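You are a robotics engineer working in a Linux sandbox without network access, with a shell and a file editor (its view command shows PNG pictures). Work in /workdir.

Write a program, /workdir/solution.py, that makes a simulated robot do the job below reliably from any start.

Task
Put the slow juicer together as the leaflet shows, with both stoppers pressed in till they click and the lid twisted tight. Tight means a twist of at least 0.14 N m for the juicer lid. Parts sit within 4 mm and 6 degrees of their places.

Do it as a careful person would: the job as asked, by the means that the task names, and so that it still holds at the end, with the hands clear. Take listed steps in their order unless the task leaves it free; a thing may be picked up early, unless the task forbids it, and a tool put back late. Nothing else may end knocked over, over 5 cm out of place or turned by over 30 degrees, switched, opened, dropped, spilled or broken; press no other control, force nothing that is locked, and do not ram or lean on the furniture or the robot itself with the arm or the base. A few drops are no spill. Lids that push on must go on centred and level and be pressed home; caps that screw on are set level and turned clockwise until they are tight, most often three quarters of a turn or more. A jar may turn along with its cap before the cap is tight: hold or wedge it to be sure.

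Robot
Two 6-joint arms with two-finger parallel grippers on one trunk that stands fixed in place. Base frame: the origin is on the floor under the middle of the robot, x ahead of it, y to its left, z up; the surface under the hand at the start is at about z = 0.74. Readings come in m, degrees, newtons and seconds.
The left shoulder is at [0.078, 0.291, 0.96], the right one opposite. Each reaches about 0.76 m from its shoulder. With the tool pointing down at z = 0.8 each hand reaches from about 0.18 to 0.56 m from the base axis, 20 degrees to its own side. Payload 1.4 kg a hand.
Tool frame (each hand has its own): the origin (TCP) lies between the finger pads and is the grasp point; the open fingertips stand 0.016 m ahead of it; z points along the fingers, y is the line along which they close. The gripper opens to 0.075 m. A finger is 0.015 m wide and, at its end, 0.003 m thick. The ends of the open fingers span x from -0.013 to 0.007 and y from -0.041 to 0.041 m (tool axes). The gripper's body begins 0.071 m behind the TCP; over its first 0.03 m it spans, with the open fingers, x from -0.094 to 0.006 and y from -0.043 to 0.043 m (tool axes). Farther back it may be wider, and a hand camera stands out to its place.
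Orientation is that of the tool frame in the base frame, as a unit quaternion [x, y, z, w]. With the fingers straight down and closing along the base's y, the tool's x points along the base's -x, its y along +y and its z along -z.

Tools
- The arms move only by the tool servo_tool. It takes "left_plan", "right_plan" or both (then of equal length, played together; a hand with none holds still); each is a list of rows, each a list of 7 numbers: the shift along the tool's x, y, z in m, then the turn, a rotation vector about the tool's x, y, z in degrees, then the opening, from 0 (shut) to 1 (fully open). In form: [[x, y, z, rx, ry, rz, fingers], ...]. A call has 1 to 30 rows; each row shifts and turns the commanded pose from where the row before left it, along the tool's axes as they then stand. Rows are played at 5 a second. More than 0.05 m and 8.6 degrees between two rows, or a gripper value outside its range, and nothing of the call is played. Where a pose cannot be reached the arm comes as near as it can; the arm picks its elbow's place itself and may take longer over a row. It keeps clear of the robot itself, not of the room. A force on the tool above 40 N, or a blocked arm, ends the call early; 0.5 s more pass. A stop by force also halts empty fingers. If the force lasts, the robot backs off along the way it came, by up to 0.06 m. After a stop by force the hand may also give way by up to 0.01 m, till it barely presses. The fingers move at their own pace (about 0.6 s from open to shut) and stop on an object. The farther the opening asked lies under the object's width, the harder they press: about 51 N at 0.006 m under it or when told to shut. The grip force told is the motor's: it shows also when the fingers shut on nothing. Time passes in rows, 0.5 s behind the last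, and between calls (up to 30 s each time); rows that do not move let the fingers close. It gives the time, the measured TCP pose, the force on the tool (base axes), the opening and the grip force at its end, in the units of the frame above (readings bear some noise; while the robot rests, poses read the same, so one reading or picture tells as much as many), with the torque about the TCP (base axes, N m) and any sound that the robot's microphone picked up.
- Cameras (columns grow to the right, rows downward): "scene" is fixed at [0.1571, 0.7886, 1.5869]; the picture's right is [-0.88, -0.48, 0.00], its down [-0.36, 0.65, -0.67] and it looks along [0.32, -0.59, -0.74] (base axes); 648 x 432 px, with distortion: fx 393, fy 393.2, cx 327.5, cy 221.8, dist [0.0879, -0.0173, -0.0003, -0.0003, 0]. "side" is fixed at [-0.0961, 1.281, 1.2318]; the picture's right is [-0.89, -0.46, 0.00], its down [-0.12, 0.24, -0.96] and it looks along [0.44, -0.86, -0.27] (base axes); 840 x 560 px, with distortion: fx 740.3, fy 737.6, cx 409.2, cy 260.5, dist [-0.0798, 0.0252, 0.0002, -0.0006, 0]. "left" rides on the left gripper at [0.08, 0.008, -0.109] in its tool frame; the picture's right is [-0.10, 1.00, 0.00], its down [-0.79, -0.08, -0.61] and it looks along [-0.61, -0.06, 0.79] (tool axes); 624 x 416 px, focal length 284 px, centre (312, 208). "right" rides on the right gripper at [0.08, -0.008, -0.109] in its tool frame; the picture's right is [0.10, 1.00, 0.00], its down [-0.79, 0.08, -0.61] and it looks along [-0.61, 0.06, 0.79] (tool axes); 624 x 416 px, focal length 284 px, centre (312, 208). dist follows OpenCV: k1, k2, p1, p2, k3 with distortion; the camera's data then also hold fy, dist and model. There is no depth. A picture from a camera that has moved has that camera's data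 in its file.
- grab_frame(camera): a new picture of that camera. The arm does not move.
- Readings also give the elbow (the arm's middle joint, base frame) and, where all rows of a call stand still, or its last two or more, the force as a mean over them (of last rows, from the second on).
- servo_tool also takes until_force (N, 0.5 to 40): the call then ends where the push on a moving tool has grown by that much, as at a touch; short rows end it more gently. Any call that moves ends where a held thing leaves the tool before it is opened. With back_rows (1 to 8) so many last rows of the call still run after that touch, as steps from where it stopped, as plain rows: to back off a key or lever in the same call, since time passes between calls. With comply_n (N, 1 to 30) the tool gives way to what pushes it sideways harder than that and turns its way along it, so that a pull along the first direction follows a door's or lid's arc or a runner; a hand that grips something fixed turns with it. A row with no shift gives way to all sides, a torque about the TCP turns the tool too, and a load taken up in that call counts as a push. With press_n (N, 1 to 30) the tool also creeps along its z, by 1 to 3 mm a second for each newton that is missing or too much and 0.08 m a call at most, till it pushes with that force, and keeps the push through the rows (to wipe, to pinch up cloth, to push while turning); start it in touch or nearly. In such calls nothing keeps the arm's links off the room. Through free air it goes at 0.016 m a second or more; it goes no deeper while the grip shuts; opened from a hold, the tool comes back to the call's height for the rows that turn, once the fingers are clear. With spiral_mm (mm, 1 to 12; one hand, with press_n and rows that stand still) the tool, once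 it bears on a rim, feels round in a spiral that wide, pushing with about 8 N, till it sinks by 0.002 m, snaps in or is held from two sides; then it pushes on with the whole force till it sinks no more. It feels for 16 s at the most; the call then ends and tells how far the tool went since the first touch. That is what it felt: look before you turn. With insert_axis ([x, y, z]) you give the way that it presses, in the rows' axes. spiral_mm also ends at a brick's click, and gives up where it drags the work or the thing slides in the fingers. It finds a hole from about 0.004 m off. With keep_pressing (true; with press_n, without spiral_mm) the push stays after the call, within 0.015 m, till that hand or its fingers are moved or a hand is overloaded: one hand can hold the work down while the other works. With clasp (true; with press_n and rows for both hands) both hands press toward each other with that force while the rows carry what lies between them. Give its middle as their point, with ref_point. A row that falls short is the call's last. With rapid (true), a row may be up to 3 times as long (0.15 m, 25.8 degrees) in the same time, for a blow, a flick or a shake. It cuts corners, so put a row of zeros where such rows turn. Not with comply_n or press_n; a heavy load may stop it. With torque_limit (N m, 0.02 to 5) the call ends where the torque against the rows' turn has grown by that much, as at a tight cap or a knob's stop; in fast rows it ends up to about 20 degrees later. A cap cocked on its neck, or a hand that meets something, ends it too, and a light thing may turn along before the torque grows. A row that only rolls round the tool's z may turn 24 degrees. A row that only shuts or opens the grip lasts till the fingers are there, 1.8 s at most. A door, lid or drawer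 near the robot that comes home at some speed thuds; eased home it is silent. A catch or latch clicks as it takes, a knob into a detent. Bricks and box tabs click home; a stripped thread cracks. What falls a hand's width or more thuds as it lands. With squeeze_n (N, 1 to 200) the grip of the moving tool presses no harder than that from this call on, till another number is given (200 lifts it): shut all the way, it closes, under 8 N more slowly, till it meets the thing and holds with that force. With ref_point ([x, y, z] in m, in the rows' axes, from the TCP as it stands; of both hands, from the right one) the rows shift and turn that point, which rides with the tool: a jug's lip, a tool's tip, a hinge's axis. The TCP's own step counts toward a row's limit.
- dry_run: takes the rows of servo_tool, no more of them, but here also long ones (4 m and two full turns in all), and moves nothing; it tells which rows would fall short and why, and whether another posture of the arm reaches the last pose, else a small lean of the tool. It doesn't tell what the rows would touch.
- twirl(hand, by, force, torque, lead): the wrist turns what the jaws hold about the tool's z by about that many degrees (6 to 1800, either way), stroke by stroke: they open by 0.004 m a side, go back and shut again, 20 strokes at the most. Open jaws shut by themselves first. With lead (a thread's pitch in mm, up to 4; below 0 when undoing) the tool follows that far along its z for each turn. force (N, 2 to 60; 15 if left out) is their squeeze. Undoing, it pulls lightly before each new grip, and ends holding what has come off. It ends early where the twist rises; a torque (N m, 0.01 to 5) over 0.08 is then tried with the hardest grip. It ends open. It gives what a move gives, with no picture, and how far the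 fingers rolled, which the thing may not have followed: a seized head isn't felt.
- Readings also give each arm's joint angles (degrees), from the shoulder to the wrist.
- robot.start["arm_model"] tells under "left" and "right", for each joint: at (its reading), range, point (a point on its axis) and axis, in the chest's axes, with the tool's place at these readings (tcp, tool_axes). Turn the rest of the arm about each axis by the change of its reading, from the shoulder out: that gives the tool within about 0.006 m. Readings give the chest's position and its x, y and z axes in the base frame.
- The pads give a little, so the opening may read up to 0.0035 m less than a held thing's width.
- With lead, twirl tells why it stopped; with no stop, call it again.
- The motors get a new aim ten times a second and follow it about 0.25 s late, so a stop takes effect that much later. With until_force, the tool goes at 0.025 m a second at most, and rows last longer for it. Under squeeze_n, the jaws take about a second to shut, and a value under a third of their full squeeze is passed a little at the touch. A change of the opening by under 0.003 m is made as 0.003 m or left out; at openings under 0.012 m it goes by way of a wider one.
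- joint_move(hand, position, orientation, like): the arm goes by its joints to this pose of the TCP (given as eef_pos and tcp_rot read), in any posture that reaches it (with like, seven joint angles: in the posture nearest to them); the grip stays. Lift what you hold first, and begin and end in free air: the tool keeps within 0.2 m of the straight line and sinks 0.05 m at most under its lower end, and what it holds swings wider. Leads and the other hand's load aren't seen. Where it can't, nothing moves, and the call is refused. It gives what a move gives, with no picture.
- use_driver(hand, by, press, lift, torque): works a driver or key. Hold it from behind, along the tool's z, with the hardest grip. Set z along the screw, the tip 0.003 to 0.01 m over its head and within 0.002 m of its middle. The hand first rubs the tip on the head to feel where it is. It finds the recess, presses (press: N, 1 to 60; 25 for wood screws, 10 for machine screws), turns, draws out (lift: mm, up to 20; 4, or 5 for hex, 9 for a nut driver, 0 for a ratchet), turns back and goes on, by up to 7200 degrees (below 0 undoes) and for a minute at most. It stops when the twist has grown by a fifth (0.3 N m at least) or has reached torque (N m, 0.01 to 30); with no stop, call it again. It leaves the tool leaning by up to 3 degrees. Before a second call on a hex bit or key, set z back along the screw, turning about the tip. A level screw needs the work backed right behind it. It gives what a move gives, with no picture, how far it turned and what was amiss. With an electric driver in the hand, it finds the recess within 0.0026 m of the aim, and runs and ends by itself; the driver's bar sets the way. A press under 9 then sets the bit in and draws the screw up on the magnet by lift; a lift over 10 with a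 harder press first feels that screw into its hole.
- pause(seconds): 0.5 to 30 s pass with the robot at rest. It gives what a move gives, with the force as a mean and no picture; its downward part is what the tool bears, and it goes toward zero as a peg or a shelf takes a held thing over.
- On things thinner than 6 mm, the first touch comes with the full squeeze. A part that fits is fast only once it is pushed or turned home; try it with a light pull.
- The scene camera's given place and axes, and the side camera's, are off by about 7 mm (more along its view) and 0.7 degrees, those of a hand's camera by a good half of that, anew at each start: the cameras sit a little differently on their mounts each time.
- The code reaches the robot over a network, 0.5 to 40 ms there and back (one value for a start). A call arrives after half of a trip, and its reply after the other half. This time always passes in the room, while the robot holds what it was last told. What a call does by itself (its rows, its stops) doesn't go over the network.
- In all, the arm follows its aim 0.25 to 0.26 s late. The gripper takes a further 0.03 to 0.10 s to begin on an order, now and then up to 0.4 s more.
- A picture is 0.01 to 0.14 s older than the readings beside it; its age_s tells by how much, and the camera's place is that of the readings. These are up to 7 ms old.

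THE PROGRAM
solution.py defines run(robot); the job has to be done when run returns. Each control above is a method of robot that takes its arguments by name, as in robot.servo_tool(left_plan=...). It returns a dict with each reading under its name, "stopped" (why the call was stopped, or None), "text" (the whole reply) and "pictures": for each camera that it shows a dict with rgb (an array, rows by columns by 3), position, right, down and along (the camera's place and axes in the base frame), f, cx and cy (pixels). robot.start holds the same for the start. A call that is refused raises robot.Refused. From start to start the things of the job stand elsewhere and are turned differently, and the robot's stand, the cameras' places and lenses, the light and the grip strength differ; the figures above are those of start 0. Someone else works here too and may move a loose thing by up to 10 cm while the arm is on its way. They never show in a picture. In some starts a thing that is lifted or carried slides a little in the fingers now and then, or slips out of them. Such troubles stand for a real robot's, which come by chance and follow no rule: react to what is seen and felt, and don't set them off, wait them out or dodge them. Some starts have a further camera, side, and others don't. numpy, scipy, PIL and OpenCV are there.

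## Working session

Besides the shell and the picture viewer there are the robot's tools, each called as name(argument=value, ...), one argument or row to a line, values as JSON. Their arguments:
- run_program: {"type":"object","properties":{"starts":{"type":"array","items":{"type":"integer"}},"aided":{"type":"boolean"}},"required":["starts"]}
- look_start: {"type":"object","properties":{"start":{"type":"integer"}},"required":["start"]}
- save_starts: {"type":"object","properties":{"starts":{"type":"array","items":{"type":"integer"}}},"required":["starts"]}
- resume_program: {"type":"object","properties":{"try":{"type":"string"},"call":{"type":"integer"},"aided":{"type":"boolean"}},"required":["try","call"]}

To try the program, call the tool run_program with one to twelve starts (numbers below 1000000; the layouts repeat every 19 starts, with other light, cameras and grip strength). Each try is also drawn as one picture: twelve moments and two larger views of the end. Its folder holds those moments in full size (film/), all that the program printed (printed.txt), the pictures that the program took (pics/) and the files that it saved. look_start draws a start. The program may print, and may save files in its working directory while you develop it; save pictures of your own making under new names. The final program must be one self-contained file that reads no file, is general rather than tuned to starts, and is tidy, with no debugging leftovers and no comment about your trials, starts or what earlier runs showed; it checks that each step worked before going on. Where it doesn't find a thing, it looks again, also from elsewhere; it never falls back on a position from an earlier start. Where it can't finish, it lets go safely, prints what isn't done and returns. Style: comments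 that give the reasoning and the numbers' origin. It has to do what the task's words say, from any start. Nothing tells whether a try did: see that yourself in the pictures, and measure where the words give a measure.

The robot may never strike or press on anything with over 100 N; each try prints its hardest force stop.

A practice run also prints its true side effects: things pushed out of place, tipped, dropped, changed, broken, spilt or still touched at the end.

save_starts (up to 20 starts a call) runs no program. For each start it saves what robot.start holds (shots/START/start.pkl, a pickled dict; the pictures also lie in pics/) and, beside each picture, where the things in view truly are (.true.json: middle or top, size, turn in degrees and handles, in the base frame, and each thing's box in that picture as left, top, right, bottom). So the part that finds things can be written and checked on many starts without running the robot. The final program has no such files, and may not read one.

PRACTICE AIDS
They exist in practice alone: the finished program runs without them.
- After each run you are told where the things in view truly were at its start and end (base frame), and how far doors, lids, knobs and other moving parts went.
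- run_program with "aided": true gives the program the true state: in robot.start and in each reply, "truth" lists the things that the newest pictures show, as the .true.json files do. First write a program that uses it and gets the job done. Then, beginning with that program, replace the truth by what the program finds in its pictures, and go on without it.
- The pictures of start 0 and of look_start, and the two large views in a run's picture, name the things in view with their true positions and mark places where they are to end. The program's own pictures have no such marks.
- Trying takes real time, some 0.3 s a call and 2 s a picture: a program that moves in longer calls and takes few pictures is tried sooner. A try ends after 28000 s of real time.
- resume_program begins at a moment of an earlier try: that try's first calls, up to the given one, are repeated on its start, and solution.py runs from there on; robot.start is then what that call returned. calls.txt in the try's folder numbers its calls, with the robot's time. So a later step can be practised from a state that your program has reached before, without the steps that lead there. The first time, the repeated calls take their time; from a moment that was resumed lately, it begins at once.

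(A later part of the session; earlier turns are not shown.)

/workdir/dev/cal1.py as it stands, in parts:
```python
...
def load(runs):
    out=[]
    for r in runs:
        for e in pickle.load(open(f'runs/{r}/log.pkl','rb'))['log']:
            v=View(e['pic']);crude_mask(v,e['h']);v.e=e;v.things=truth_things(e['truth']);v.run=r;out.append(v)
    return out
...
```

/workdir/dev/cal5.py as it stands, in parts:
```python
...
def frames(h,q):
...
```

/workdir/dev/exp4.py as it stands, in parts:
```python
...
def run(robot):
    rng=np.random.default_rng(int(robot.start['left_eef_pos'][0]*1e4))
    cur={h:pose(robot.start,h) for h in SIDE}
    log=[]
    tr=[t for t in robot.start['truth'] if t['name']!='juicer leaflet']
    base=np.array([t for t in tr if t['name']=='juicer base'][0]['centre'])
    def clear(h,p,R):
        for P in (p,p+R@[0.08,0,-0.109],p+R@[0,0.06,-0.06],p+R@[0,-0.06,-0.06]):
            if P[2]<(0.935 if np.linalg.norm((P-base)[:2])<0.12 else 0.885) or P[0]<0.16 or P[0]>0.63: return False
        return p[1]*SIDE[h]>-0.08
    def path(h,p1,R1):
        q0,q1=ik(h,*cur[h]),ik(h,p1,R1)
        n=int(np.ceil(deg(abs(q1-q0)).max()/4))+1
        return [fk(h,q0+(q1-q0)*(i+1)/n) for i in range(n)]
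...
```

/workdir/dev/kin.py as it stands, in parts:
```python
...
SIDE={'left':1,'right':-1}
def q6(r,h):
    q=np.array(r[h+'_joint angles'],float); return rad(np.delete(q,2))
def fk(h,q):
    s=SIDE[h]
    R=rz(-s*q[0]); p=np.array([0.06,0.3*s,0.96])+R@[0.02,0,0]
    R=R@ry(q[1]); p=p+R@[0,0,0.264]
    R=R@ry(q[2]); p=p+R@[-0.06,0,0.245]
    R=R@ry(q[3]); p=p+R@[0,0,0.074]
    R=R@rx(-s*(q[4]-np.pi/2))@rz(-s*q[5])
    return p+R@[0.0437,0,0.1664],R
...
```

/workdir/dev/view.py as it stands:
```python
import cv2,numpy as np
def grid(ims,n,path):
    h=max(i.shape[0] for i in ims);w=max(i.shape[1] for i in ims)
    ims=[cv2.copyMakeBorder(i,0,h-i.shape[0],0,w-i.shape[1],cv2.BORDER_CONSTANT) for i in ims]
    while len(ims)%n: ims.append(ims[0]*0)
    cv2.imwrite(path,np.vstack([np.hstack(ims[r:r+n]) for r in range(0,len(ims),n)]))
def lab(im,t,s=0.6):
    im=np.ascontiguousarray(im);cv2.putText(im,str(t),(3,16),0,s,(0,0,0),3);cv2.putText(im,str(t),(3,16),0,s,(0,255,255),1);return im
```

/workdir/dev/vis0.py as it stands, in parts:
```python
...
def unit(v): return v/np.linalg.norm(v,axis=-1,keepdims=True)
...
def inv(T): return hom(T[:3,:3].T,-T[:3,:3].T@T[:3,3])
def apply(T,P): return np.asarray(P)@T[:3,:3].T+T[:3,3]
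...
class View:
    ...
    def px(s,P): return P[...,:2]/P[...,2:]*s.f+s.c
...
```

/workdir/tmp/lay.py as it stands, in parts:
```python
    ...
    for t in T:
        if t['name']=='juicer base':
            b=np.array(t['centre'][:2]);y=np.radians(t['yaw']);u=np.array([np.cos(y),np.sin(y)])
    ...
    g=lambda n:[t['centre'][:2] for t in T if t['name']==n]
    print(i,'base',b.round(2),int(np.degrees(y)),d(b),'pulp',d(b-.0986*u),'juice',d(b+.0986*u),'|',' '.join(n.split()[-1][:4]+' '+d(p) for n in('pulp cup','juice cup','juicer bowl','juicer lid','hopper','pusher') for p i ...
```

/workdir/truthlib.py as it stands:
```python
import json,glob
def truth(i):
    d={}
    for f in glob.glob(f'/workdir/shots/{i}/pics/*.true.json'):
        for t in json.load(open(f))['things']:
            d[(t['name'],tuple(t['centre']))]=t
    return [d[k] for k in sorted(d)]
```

View /workdir/tmp/a.png

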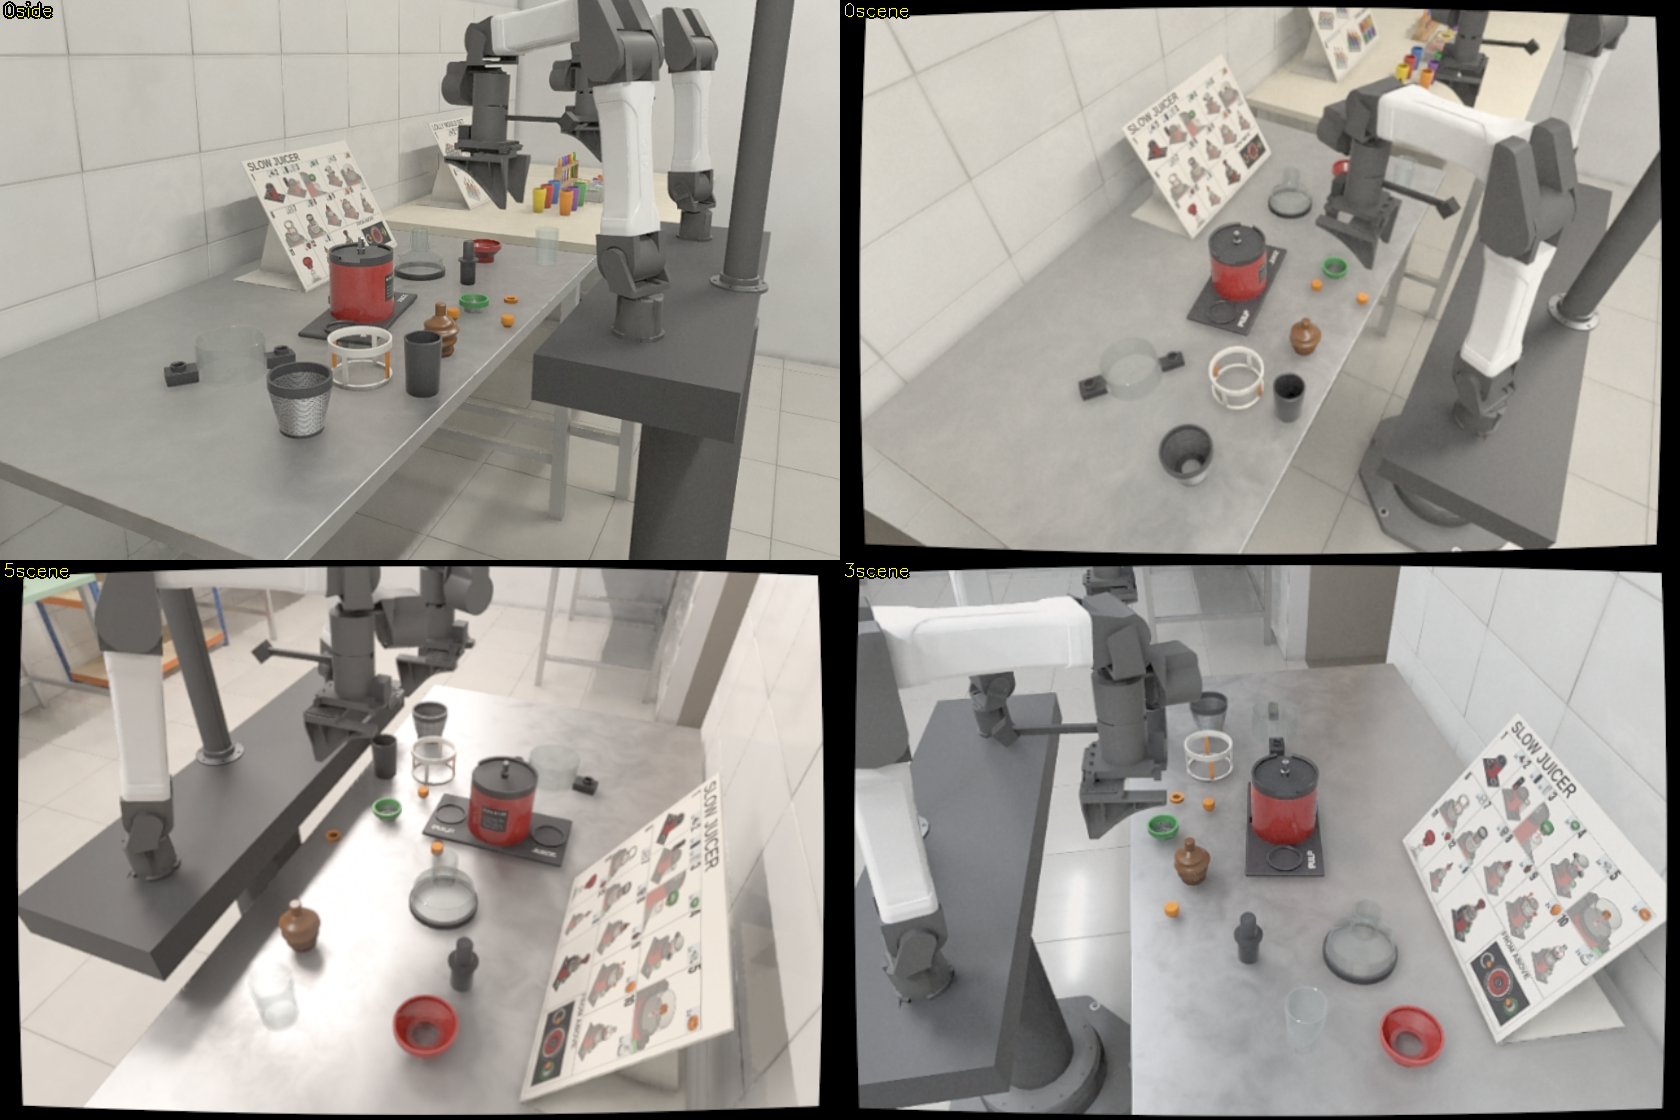

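```bash
cd /workdir; cat > tmp/plat.py <<'E'
import sys;sys.path.insert(0,'.');sys.path.insert(0,'dev')
from vis0 import *;from view import *
import pickle
np.set_printoptions(precision=3,suppress=True)
S={i:pickle.load(open(f'shots/{i}/start.pkl','rb')) for i in (0,3,5)}
def ray(i,c,u):
    v=View(S[i]['pictures'][c]);k=840/v.rgb.shape[1];u=(np.array(u)+.5)/k-.5
    return v.T[:3,3],unit(v.T[:3,:3]@np.r_[(u-v.c)/v.f,1])
def tri(*rs):
    A=sum(np.eye(3)-np.outer(d,d) for o,d in rs);b=sum((np.eye(3)-np.outer(d,d))@o for o,d in rs);return np.linalg.solve(A,b)
print('front left top',tri(ray(0,'side',(534,351)),ray(0,'scene',(1383-840,458))))
print('front left bot',tri(ray(0,'side',(533,398)),ray(0,'scene',(1381-840,472))))
print('back left top',tri(ray(0,'side',(738,392)),ray(0,'scene',(1553-840,541))))
print('mast',tri(ray(0,'side',(738,283)),ray(0,'scene',(1574-840,315))))
def hand():
    P=[]
    for z in(-.105,-.125,-.145,-.165):P.append([-.0437,0,z,.031])
    P.append([.089,0,-.12,.022])
    for x in np.arange(0,.08,.015):P.append([x,0,-.125,.008])
    return np.array(P)
from cal5 import frames
ims=[]
for i,c,h in((0,'side','left'),(3,'scene','right'),(0,'scene','left'),(5,'scene','right')):
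    v=View(S[i]['pictures'][c]);q=q6(S[i],h);p,R=fk(h,q);z=4 if c=='side' else 4
    im=cv2.resize(v.rgb[:,:,::-1],None,fx=z,fy=z,interpolation=cv2.INTER_CUBIC);im=(255*(im/255)**0.55).astype(np.uint8)
    H=hand();A,P,M=frames(h,q)
    pts=[(p+R@a[:3],a[3]) for a in H]+[(x,.003) for x in P]+[(p,.002),(p+R@[.08,.008*SIDE[h],-.109],.002)]+[(p+R@[x,y,zz],.001) for x in(-.094,.006) for y in(-.043,.043) for zz in(-.071,-.101)]
    for X,r in pts:
        Q=apply(inv(v.T),X);u=(v.px(Q)+.5)*z-.5;cv2.circle(im,tuple(u.astype(int)),max(2,int(r*v.f/Q[2]*z)),(0,255,255),1,cv2.LINE_AA)
    u=((v.px(apply(inv(v.T),p+[-.02,0,.13]))+.5)*z).astype(int);im=cv2.copyMakeBorder(im,450,450,450,450,0);ims.append(im[u[1]:u[1]+900,u[0]+50:u[0]+850])
grid(ims,2,'tmp/a.png')
E
python3 tmp/plat.py
```

```text
front left top [0.157 0.435 0.869]
front left bot [0.154 0.426 0.801]
back left top [-0.08   0.432  0.863]
mast [-0.052  0.023  0.875]
```

View /workdir/tmp/a.png

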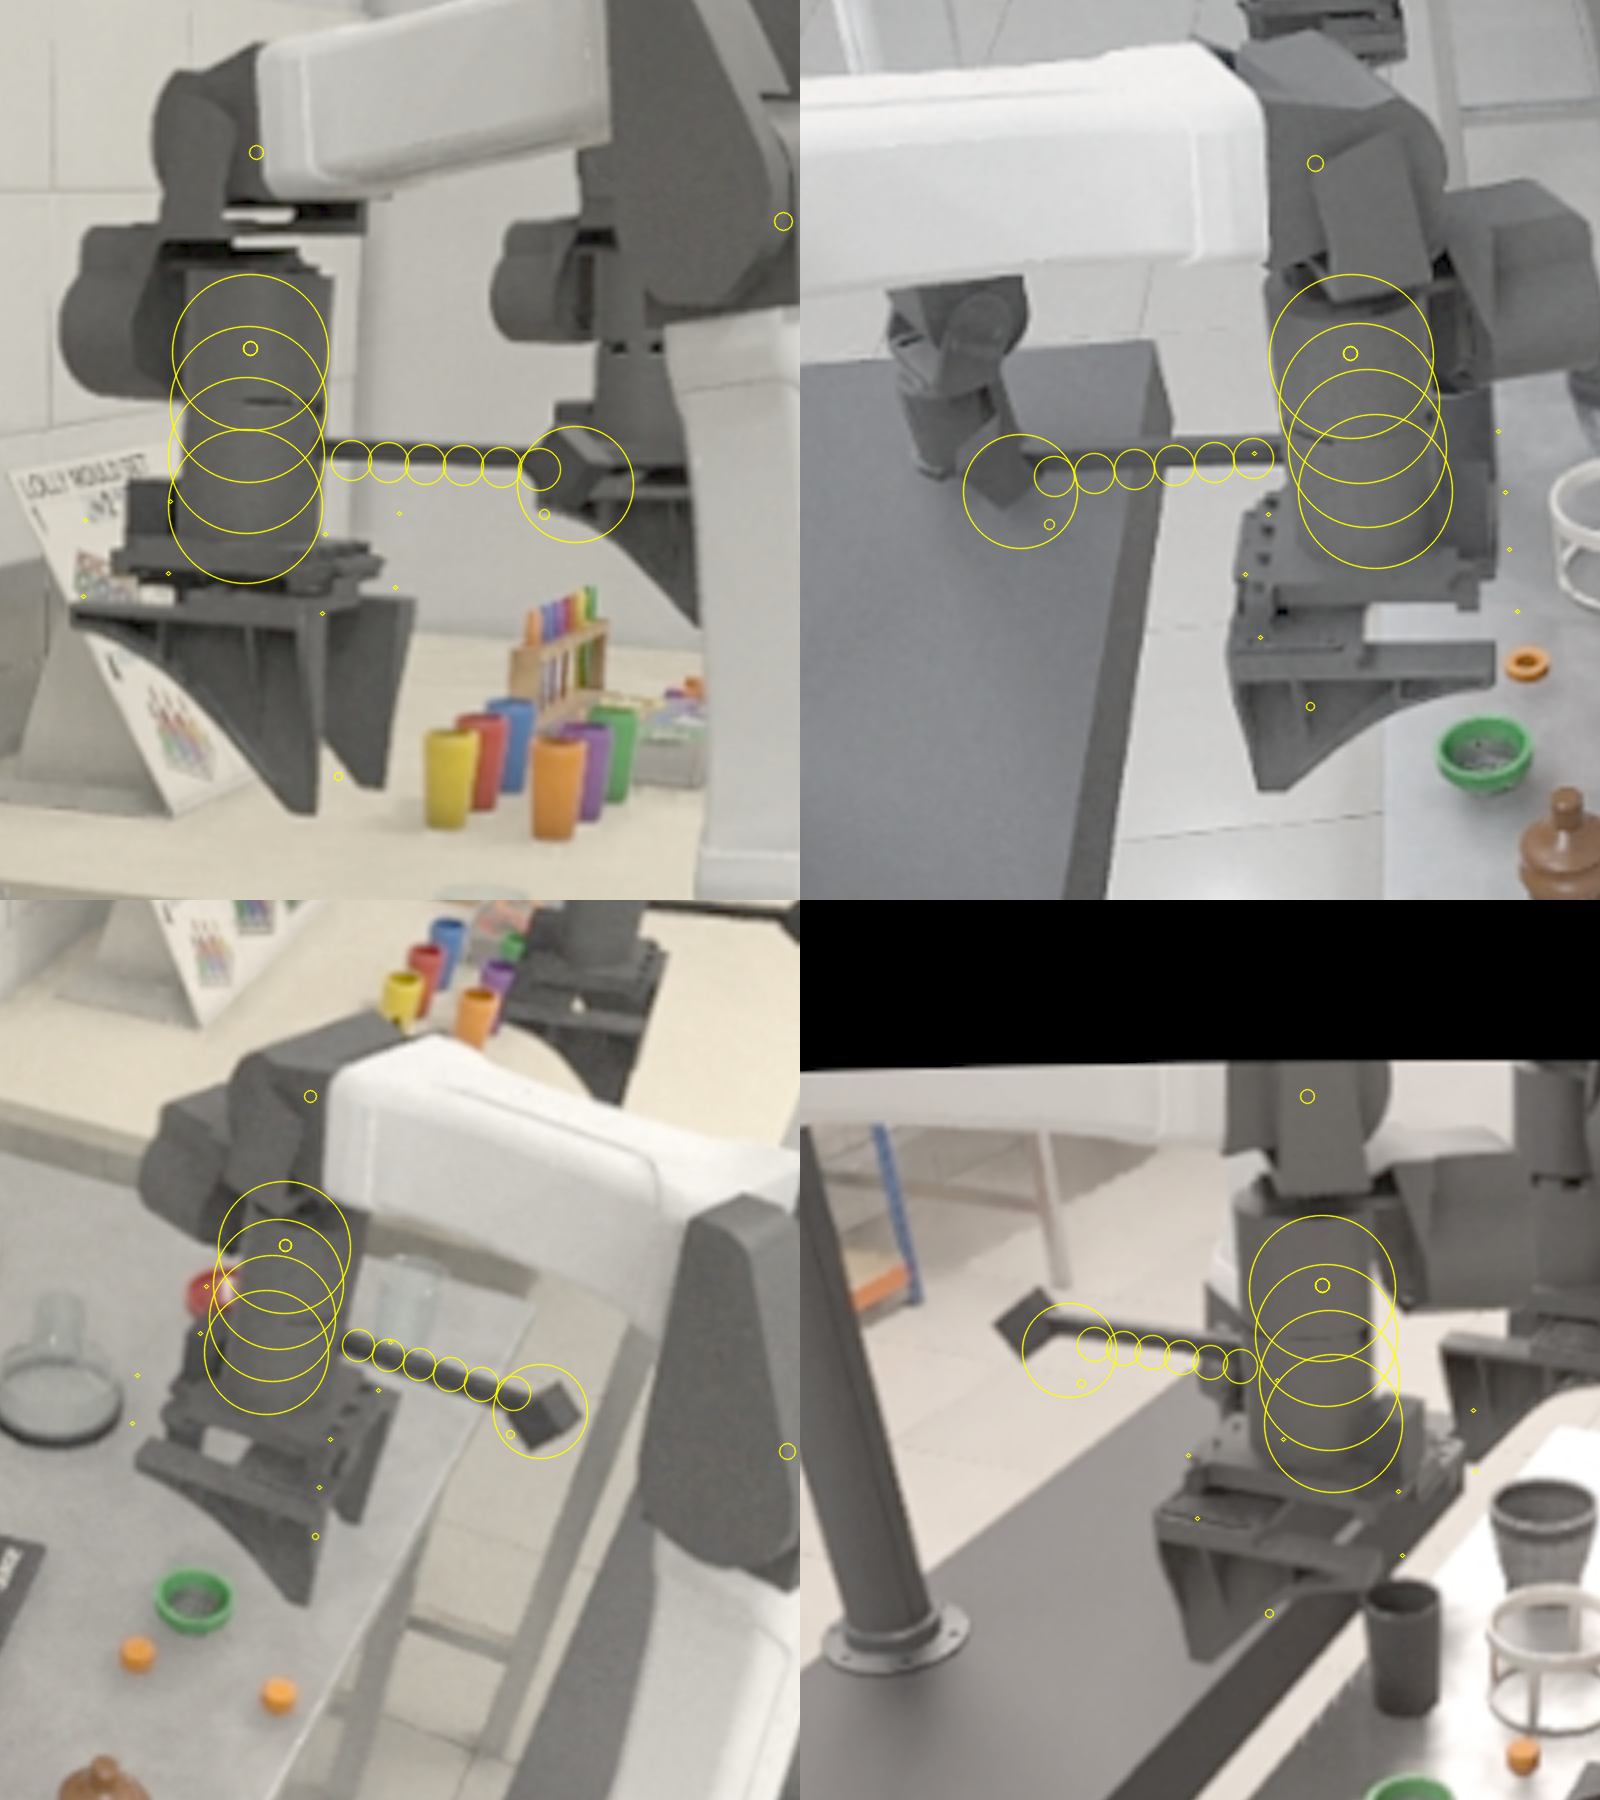

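```bash
cd /workdir; cat > tmp/lay2.py <<'E'
import sys;sys.path.insert(0,'.');sys.path.insert(0,'dev')
from truthlib import truth
import numpy as np,cv2
from view import *
ims=[]
for i in range(19):
    T=truth(i);im=np.full((400,500,3),255,np.uint8)
    px=lambda p:(int(250-(p[1]-.08)*340),int(400-(p[0]-0.0)*340))
    for t in T:
        c=np.array(t['centre'][:2]);y=np.radians(t['yaw']);R=np.array([[np.cos(y),-np.sin(y)],[np.sin(y),np.cos(y)]]);s=np.array(t['size'][:2])/2
        if t['name'] in('juicer base','juicer leaflet','juicer bowl'):
            cv2.polylines(im,[np.array([px(c+R@(s*k)) for k in([1,1],[1,-1],[-1,-1],[-1,1])])],True,(0,0,0))
            cv2.circle(im,px(c+R@[s[0],0]),3,(0,0,255),-1)
        else: cv2.circle(im,px(c),int(s[0]*340),(255,0,0))
        cv2.putText(im,t['name'].replace('juicer ','').replace('juicing ','').replace('spout ','').replace('cup s','s').replace('shaft ','').replace('wiper ','')[:4],(px(c)[0]-12,px(c)[1]+3),0,.35,(0,120,0))
        if t['name']=='juicer leaflet': L=t
        if t['name']=='juicer base': B=t
    for s in(1,-1): cv2.circle(im,px((.06,.3*s)),4,(0,0,0),-1);cv2.circle(im,px((.06,.3*s)),int(.55*340),(200,200,200))
    cv2.rectangle(im,px((.155,.43)),px((0,-.43)),(100,100,100));cv2.rectangle(im,(0,0),(499,399),(0,0,0))
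    print(i,L['centre'][:2],L['yaw'],np.round(np.array(L['centre'])-B['centre'],2)[:2],end=' | ')
    ims.append(lab(im[40:],i))
grid(ims,4,'tmp/a.png')
E
python3 tmp/lay2.py
```

```text
Traceback (most recent call last):
  File "/workdir/tmp/lay2.py", line 20, in <module>
    print(i,L['centre'][:2],L['yaw'],np.round(np.array(L['centre'])-B['centre'],2)[:2],end=' | ')
            ^
NameError: name 'L' is not defined
```

View /workdir/tmp/a.png

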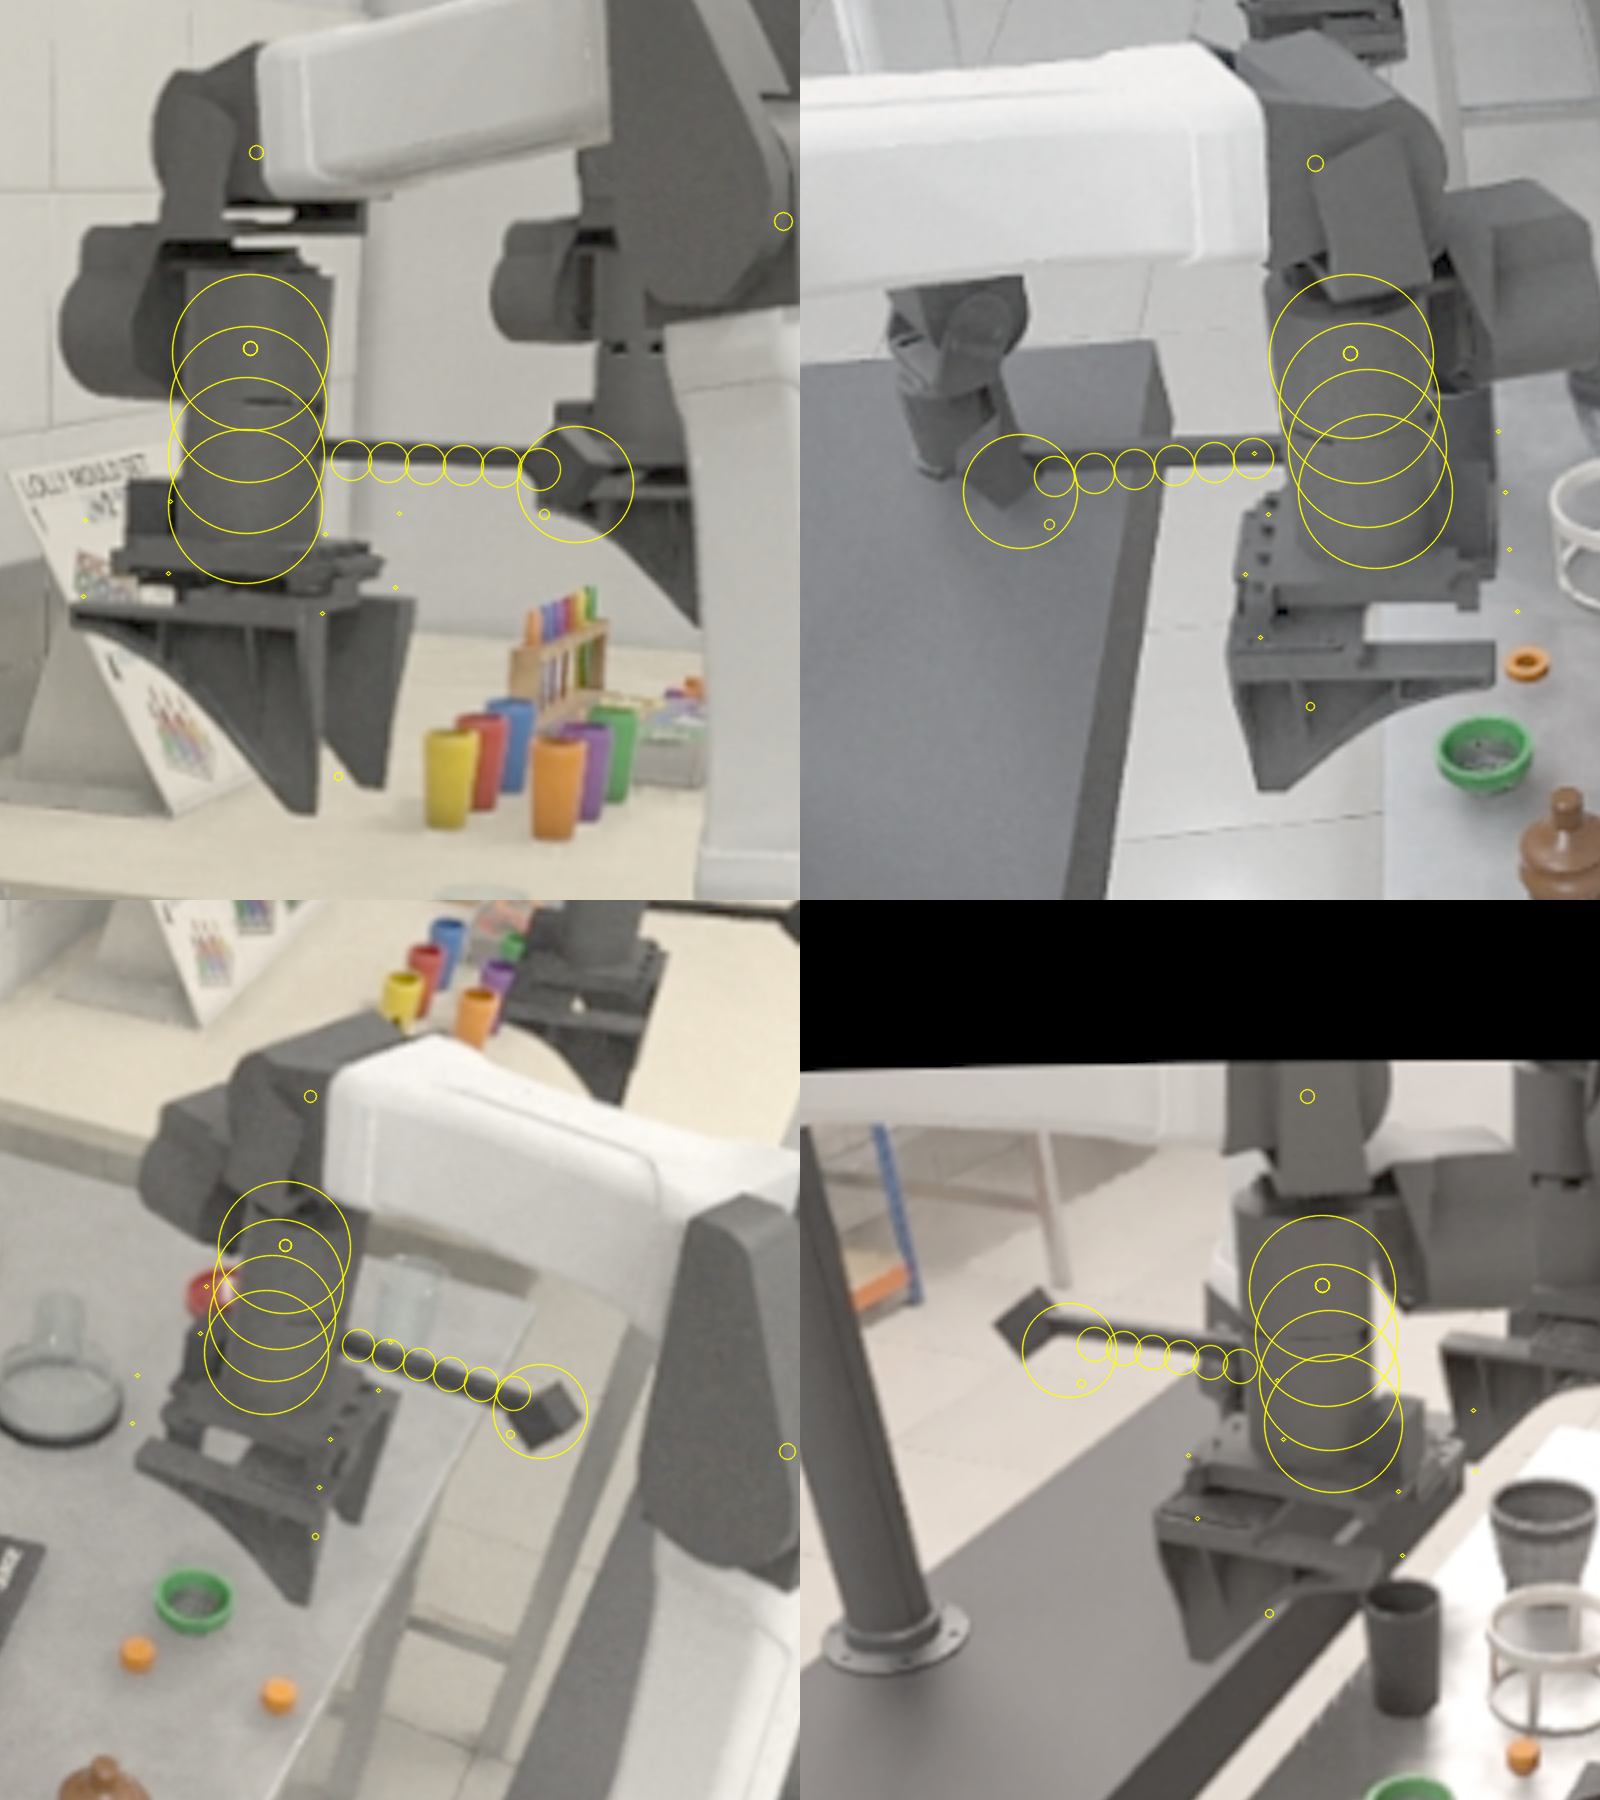

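```bash
cd /workdir; python3 - <<'E'
import re
s=open('tmp/lay2.py').read()
s=s.replace("ims=[]","import pickle,glob\nLF={}\nfor f in glob.glob('runs/00[456]*/log.pkl'):\n    d=pickle.load(open(f,'rb'));tr=d['start'].get('truth') or d['log'][0]['truth']\n    LF[int(f.split('start')[1].split('/')[0])]=[t for t in tr if 'leaflet' in t['name']]\nims=[]")
s=s.replace("T=truth(i);","T=truth(i)+LF.get(i,[]);L=None;").replace("    print(i,L","    if L: print(i,L['size'],L")
open('tmp/lay2.py','w').write(s)
E
python3 tmp/lay2.py
```

```text
Traceback (most recent call last):
  File "/workdir/tmp/lay2.py", line 8, in <module>
    d=pickle.load(open(f,'rb'));tr=d['start'].get('truth') or d['log'][0]['truth']
                                                              ~~~~~~~~~~~^^^^^^^^^
KeyError: 'truth'
```

```bash
cd /workdir; sed -i "s/00\[456\]/00[46]/" tmp/lay2.py; python3 tmp/lay2.py
```

```text
2 [0.42, 0.193, 0.265] [0.71, -0.307] -91.0 [ 0.28 -0.29] | 
```

```bash
cd /workdir; python3 - <<'E'
import pickle,glob
for f in sorted(glob.glob('runs/00[46]*/log.pkl')):
    d=pickle.load(open(f,'rb'))
    L=[t for e in d['log'] for t in e['truth'] if 'leaflet' in t['name']];B=[t for e in d['log'] for t in e['truth'] if 'base' in t['name']]
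    print(f,L[:1],B[0]['centre'],len(d['start'].get('truth',[])),sorted({len(e['truth']) for e in d['log']}))
E
```

```text
runs/004_start0/log.pkl [{'name': 'juicer leaflet', 'centre': [0.867, -0.135, 0.873], 'size': [0.42, 0.193, 0.265], 'yaw': -89.0, 'tilt': 0, 'foot_top_z': [0.74, 1.005]}] [0.589, 0.145, 0.818] 14 [14, 15]
runs/004_start3/log.pkl [{'name': 'juicer leaflet', 'centre': [0.898, -0.233, 0.873], 'size': [0.42, 0.193, 0.265], 'yaw': -91.0, 'tilt': 0, 'foot_top_z': [0.74, 1.005]}] [0.591, 0.053, 0.818] 14 [14, 15]
runs/006_start2/log.pkl [{'name': 'juicer leaflet', 'centre': [0.71, -0.307, 0.873], 'size': [0.42, 0.193, 0.265], 'yaw': -91.0, 'tilt': 0, 'foot_top_z': [0.74, 1.005]}] [0.427, -0.013, 0.818] 15 [14, 15]
runs/006_start4/log.pkl [{'name': 'juicer leaflet', 'centre': [0.77, -0.183, 0.873], 'size': [0.42, 0.193, 0.265], 'yaw': -82.0, 'tilt': 0, 'foot_top_z': [0.74, 1.005]}] [0.497, 0.002, 0.818] 14 [14, 15]
runs/006_start5/log.pkl [{'name': 'juicer leaflet', 'centre': [0.747, -0.189, 0.873], 'size': [0.42, 0.193, 0.265], 'yaw': -90.0, 'tilt': 0, 'foot_top_z': [0.74, 1.005]}] [0.49, 0.11, 0.818] 14 [14, 15]
runs/006_start8/log.pkl [{'name': 'juicer leaflet', 'centre': [0.729, -0.249, 0.873], 'size': [0.42, 0.193, 0.265], 'yaw': -83.0, 'tilt': 0, 'foot_top_z': [0.74, 1.005]}] [0.456, 0.019, 0.818] 14 [14, 15]
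```

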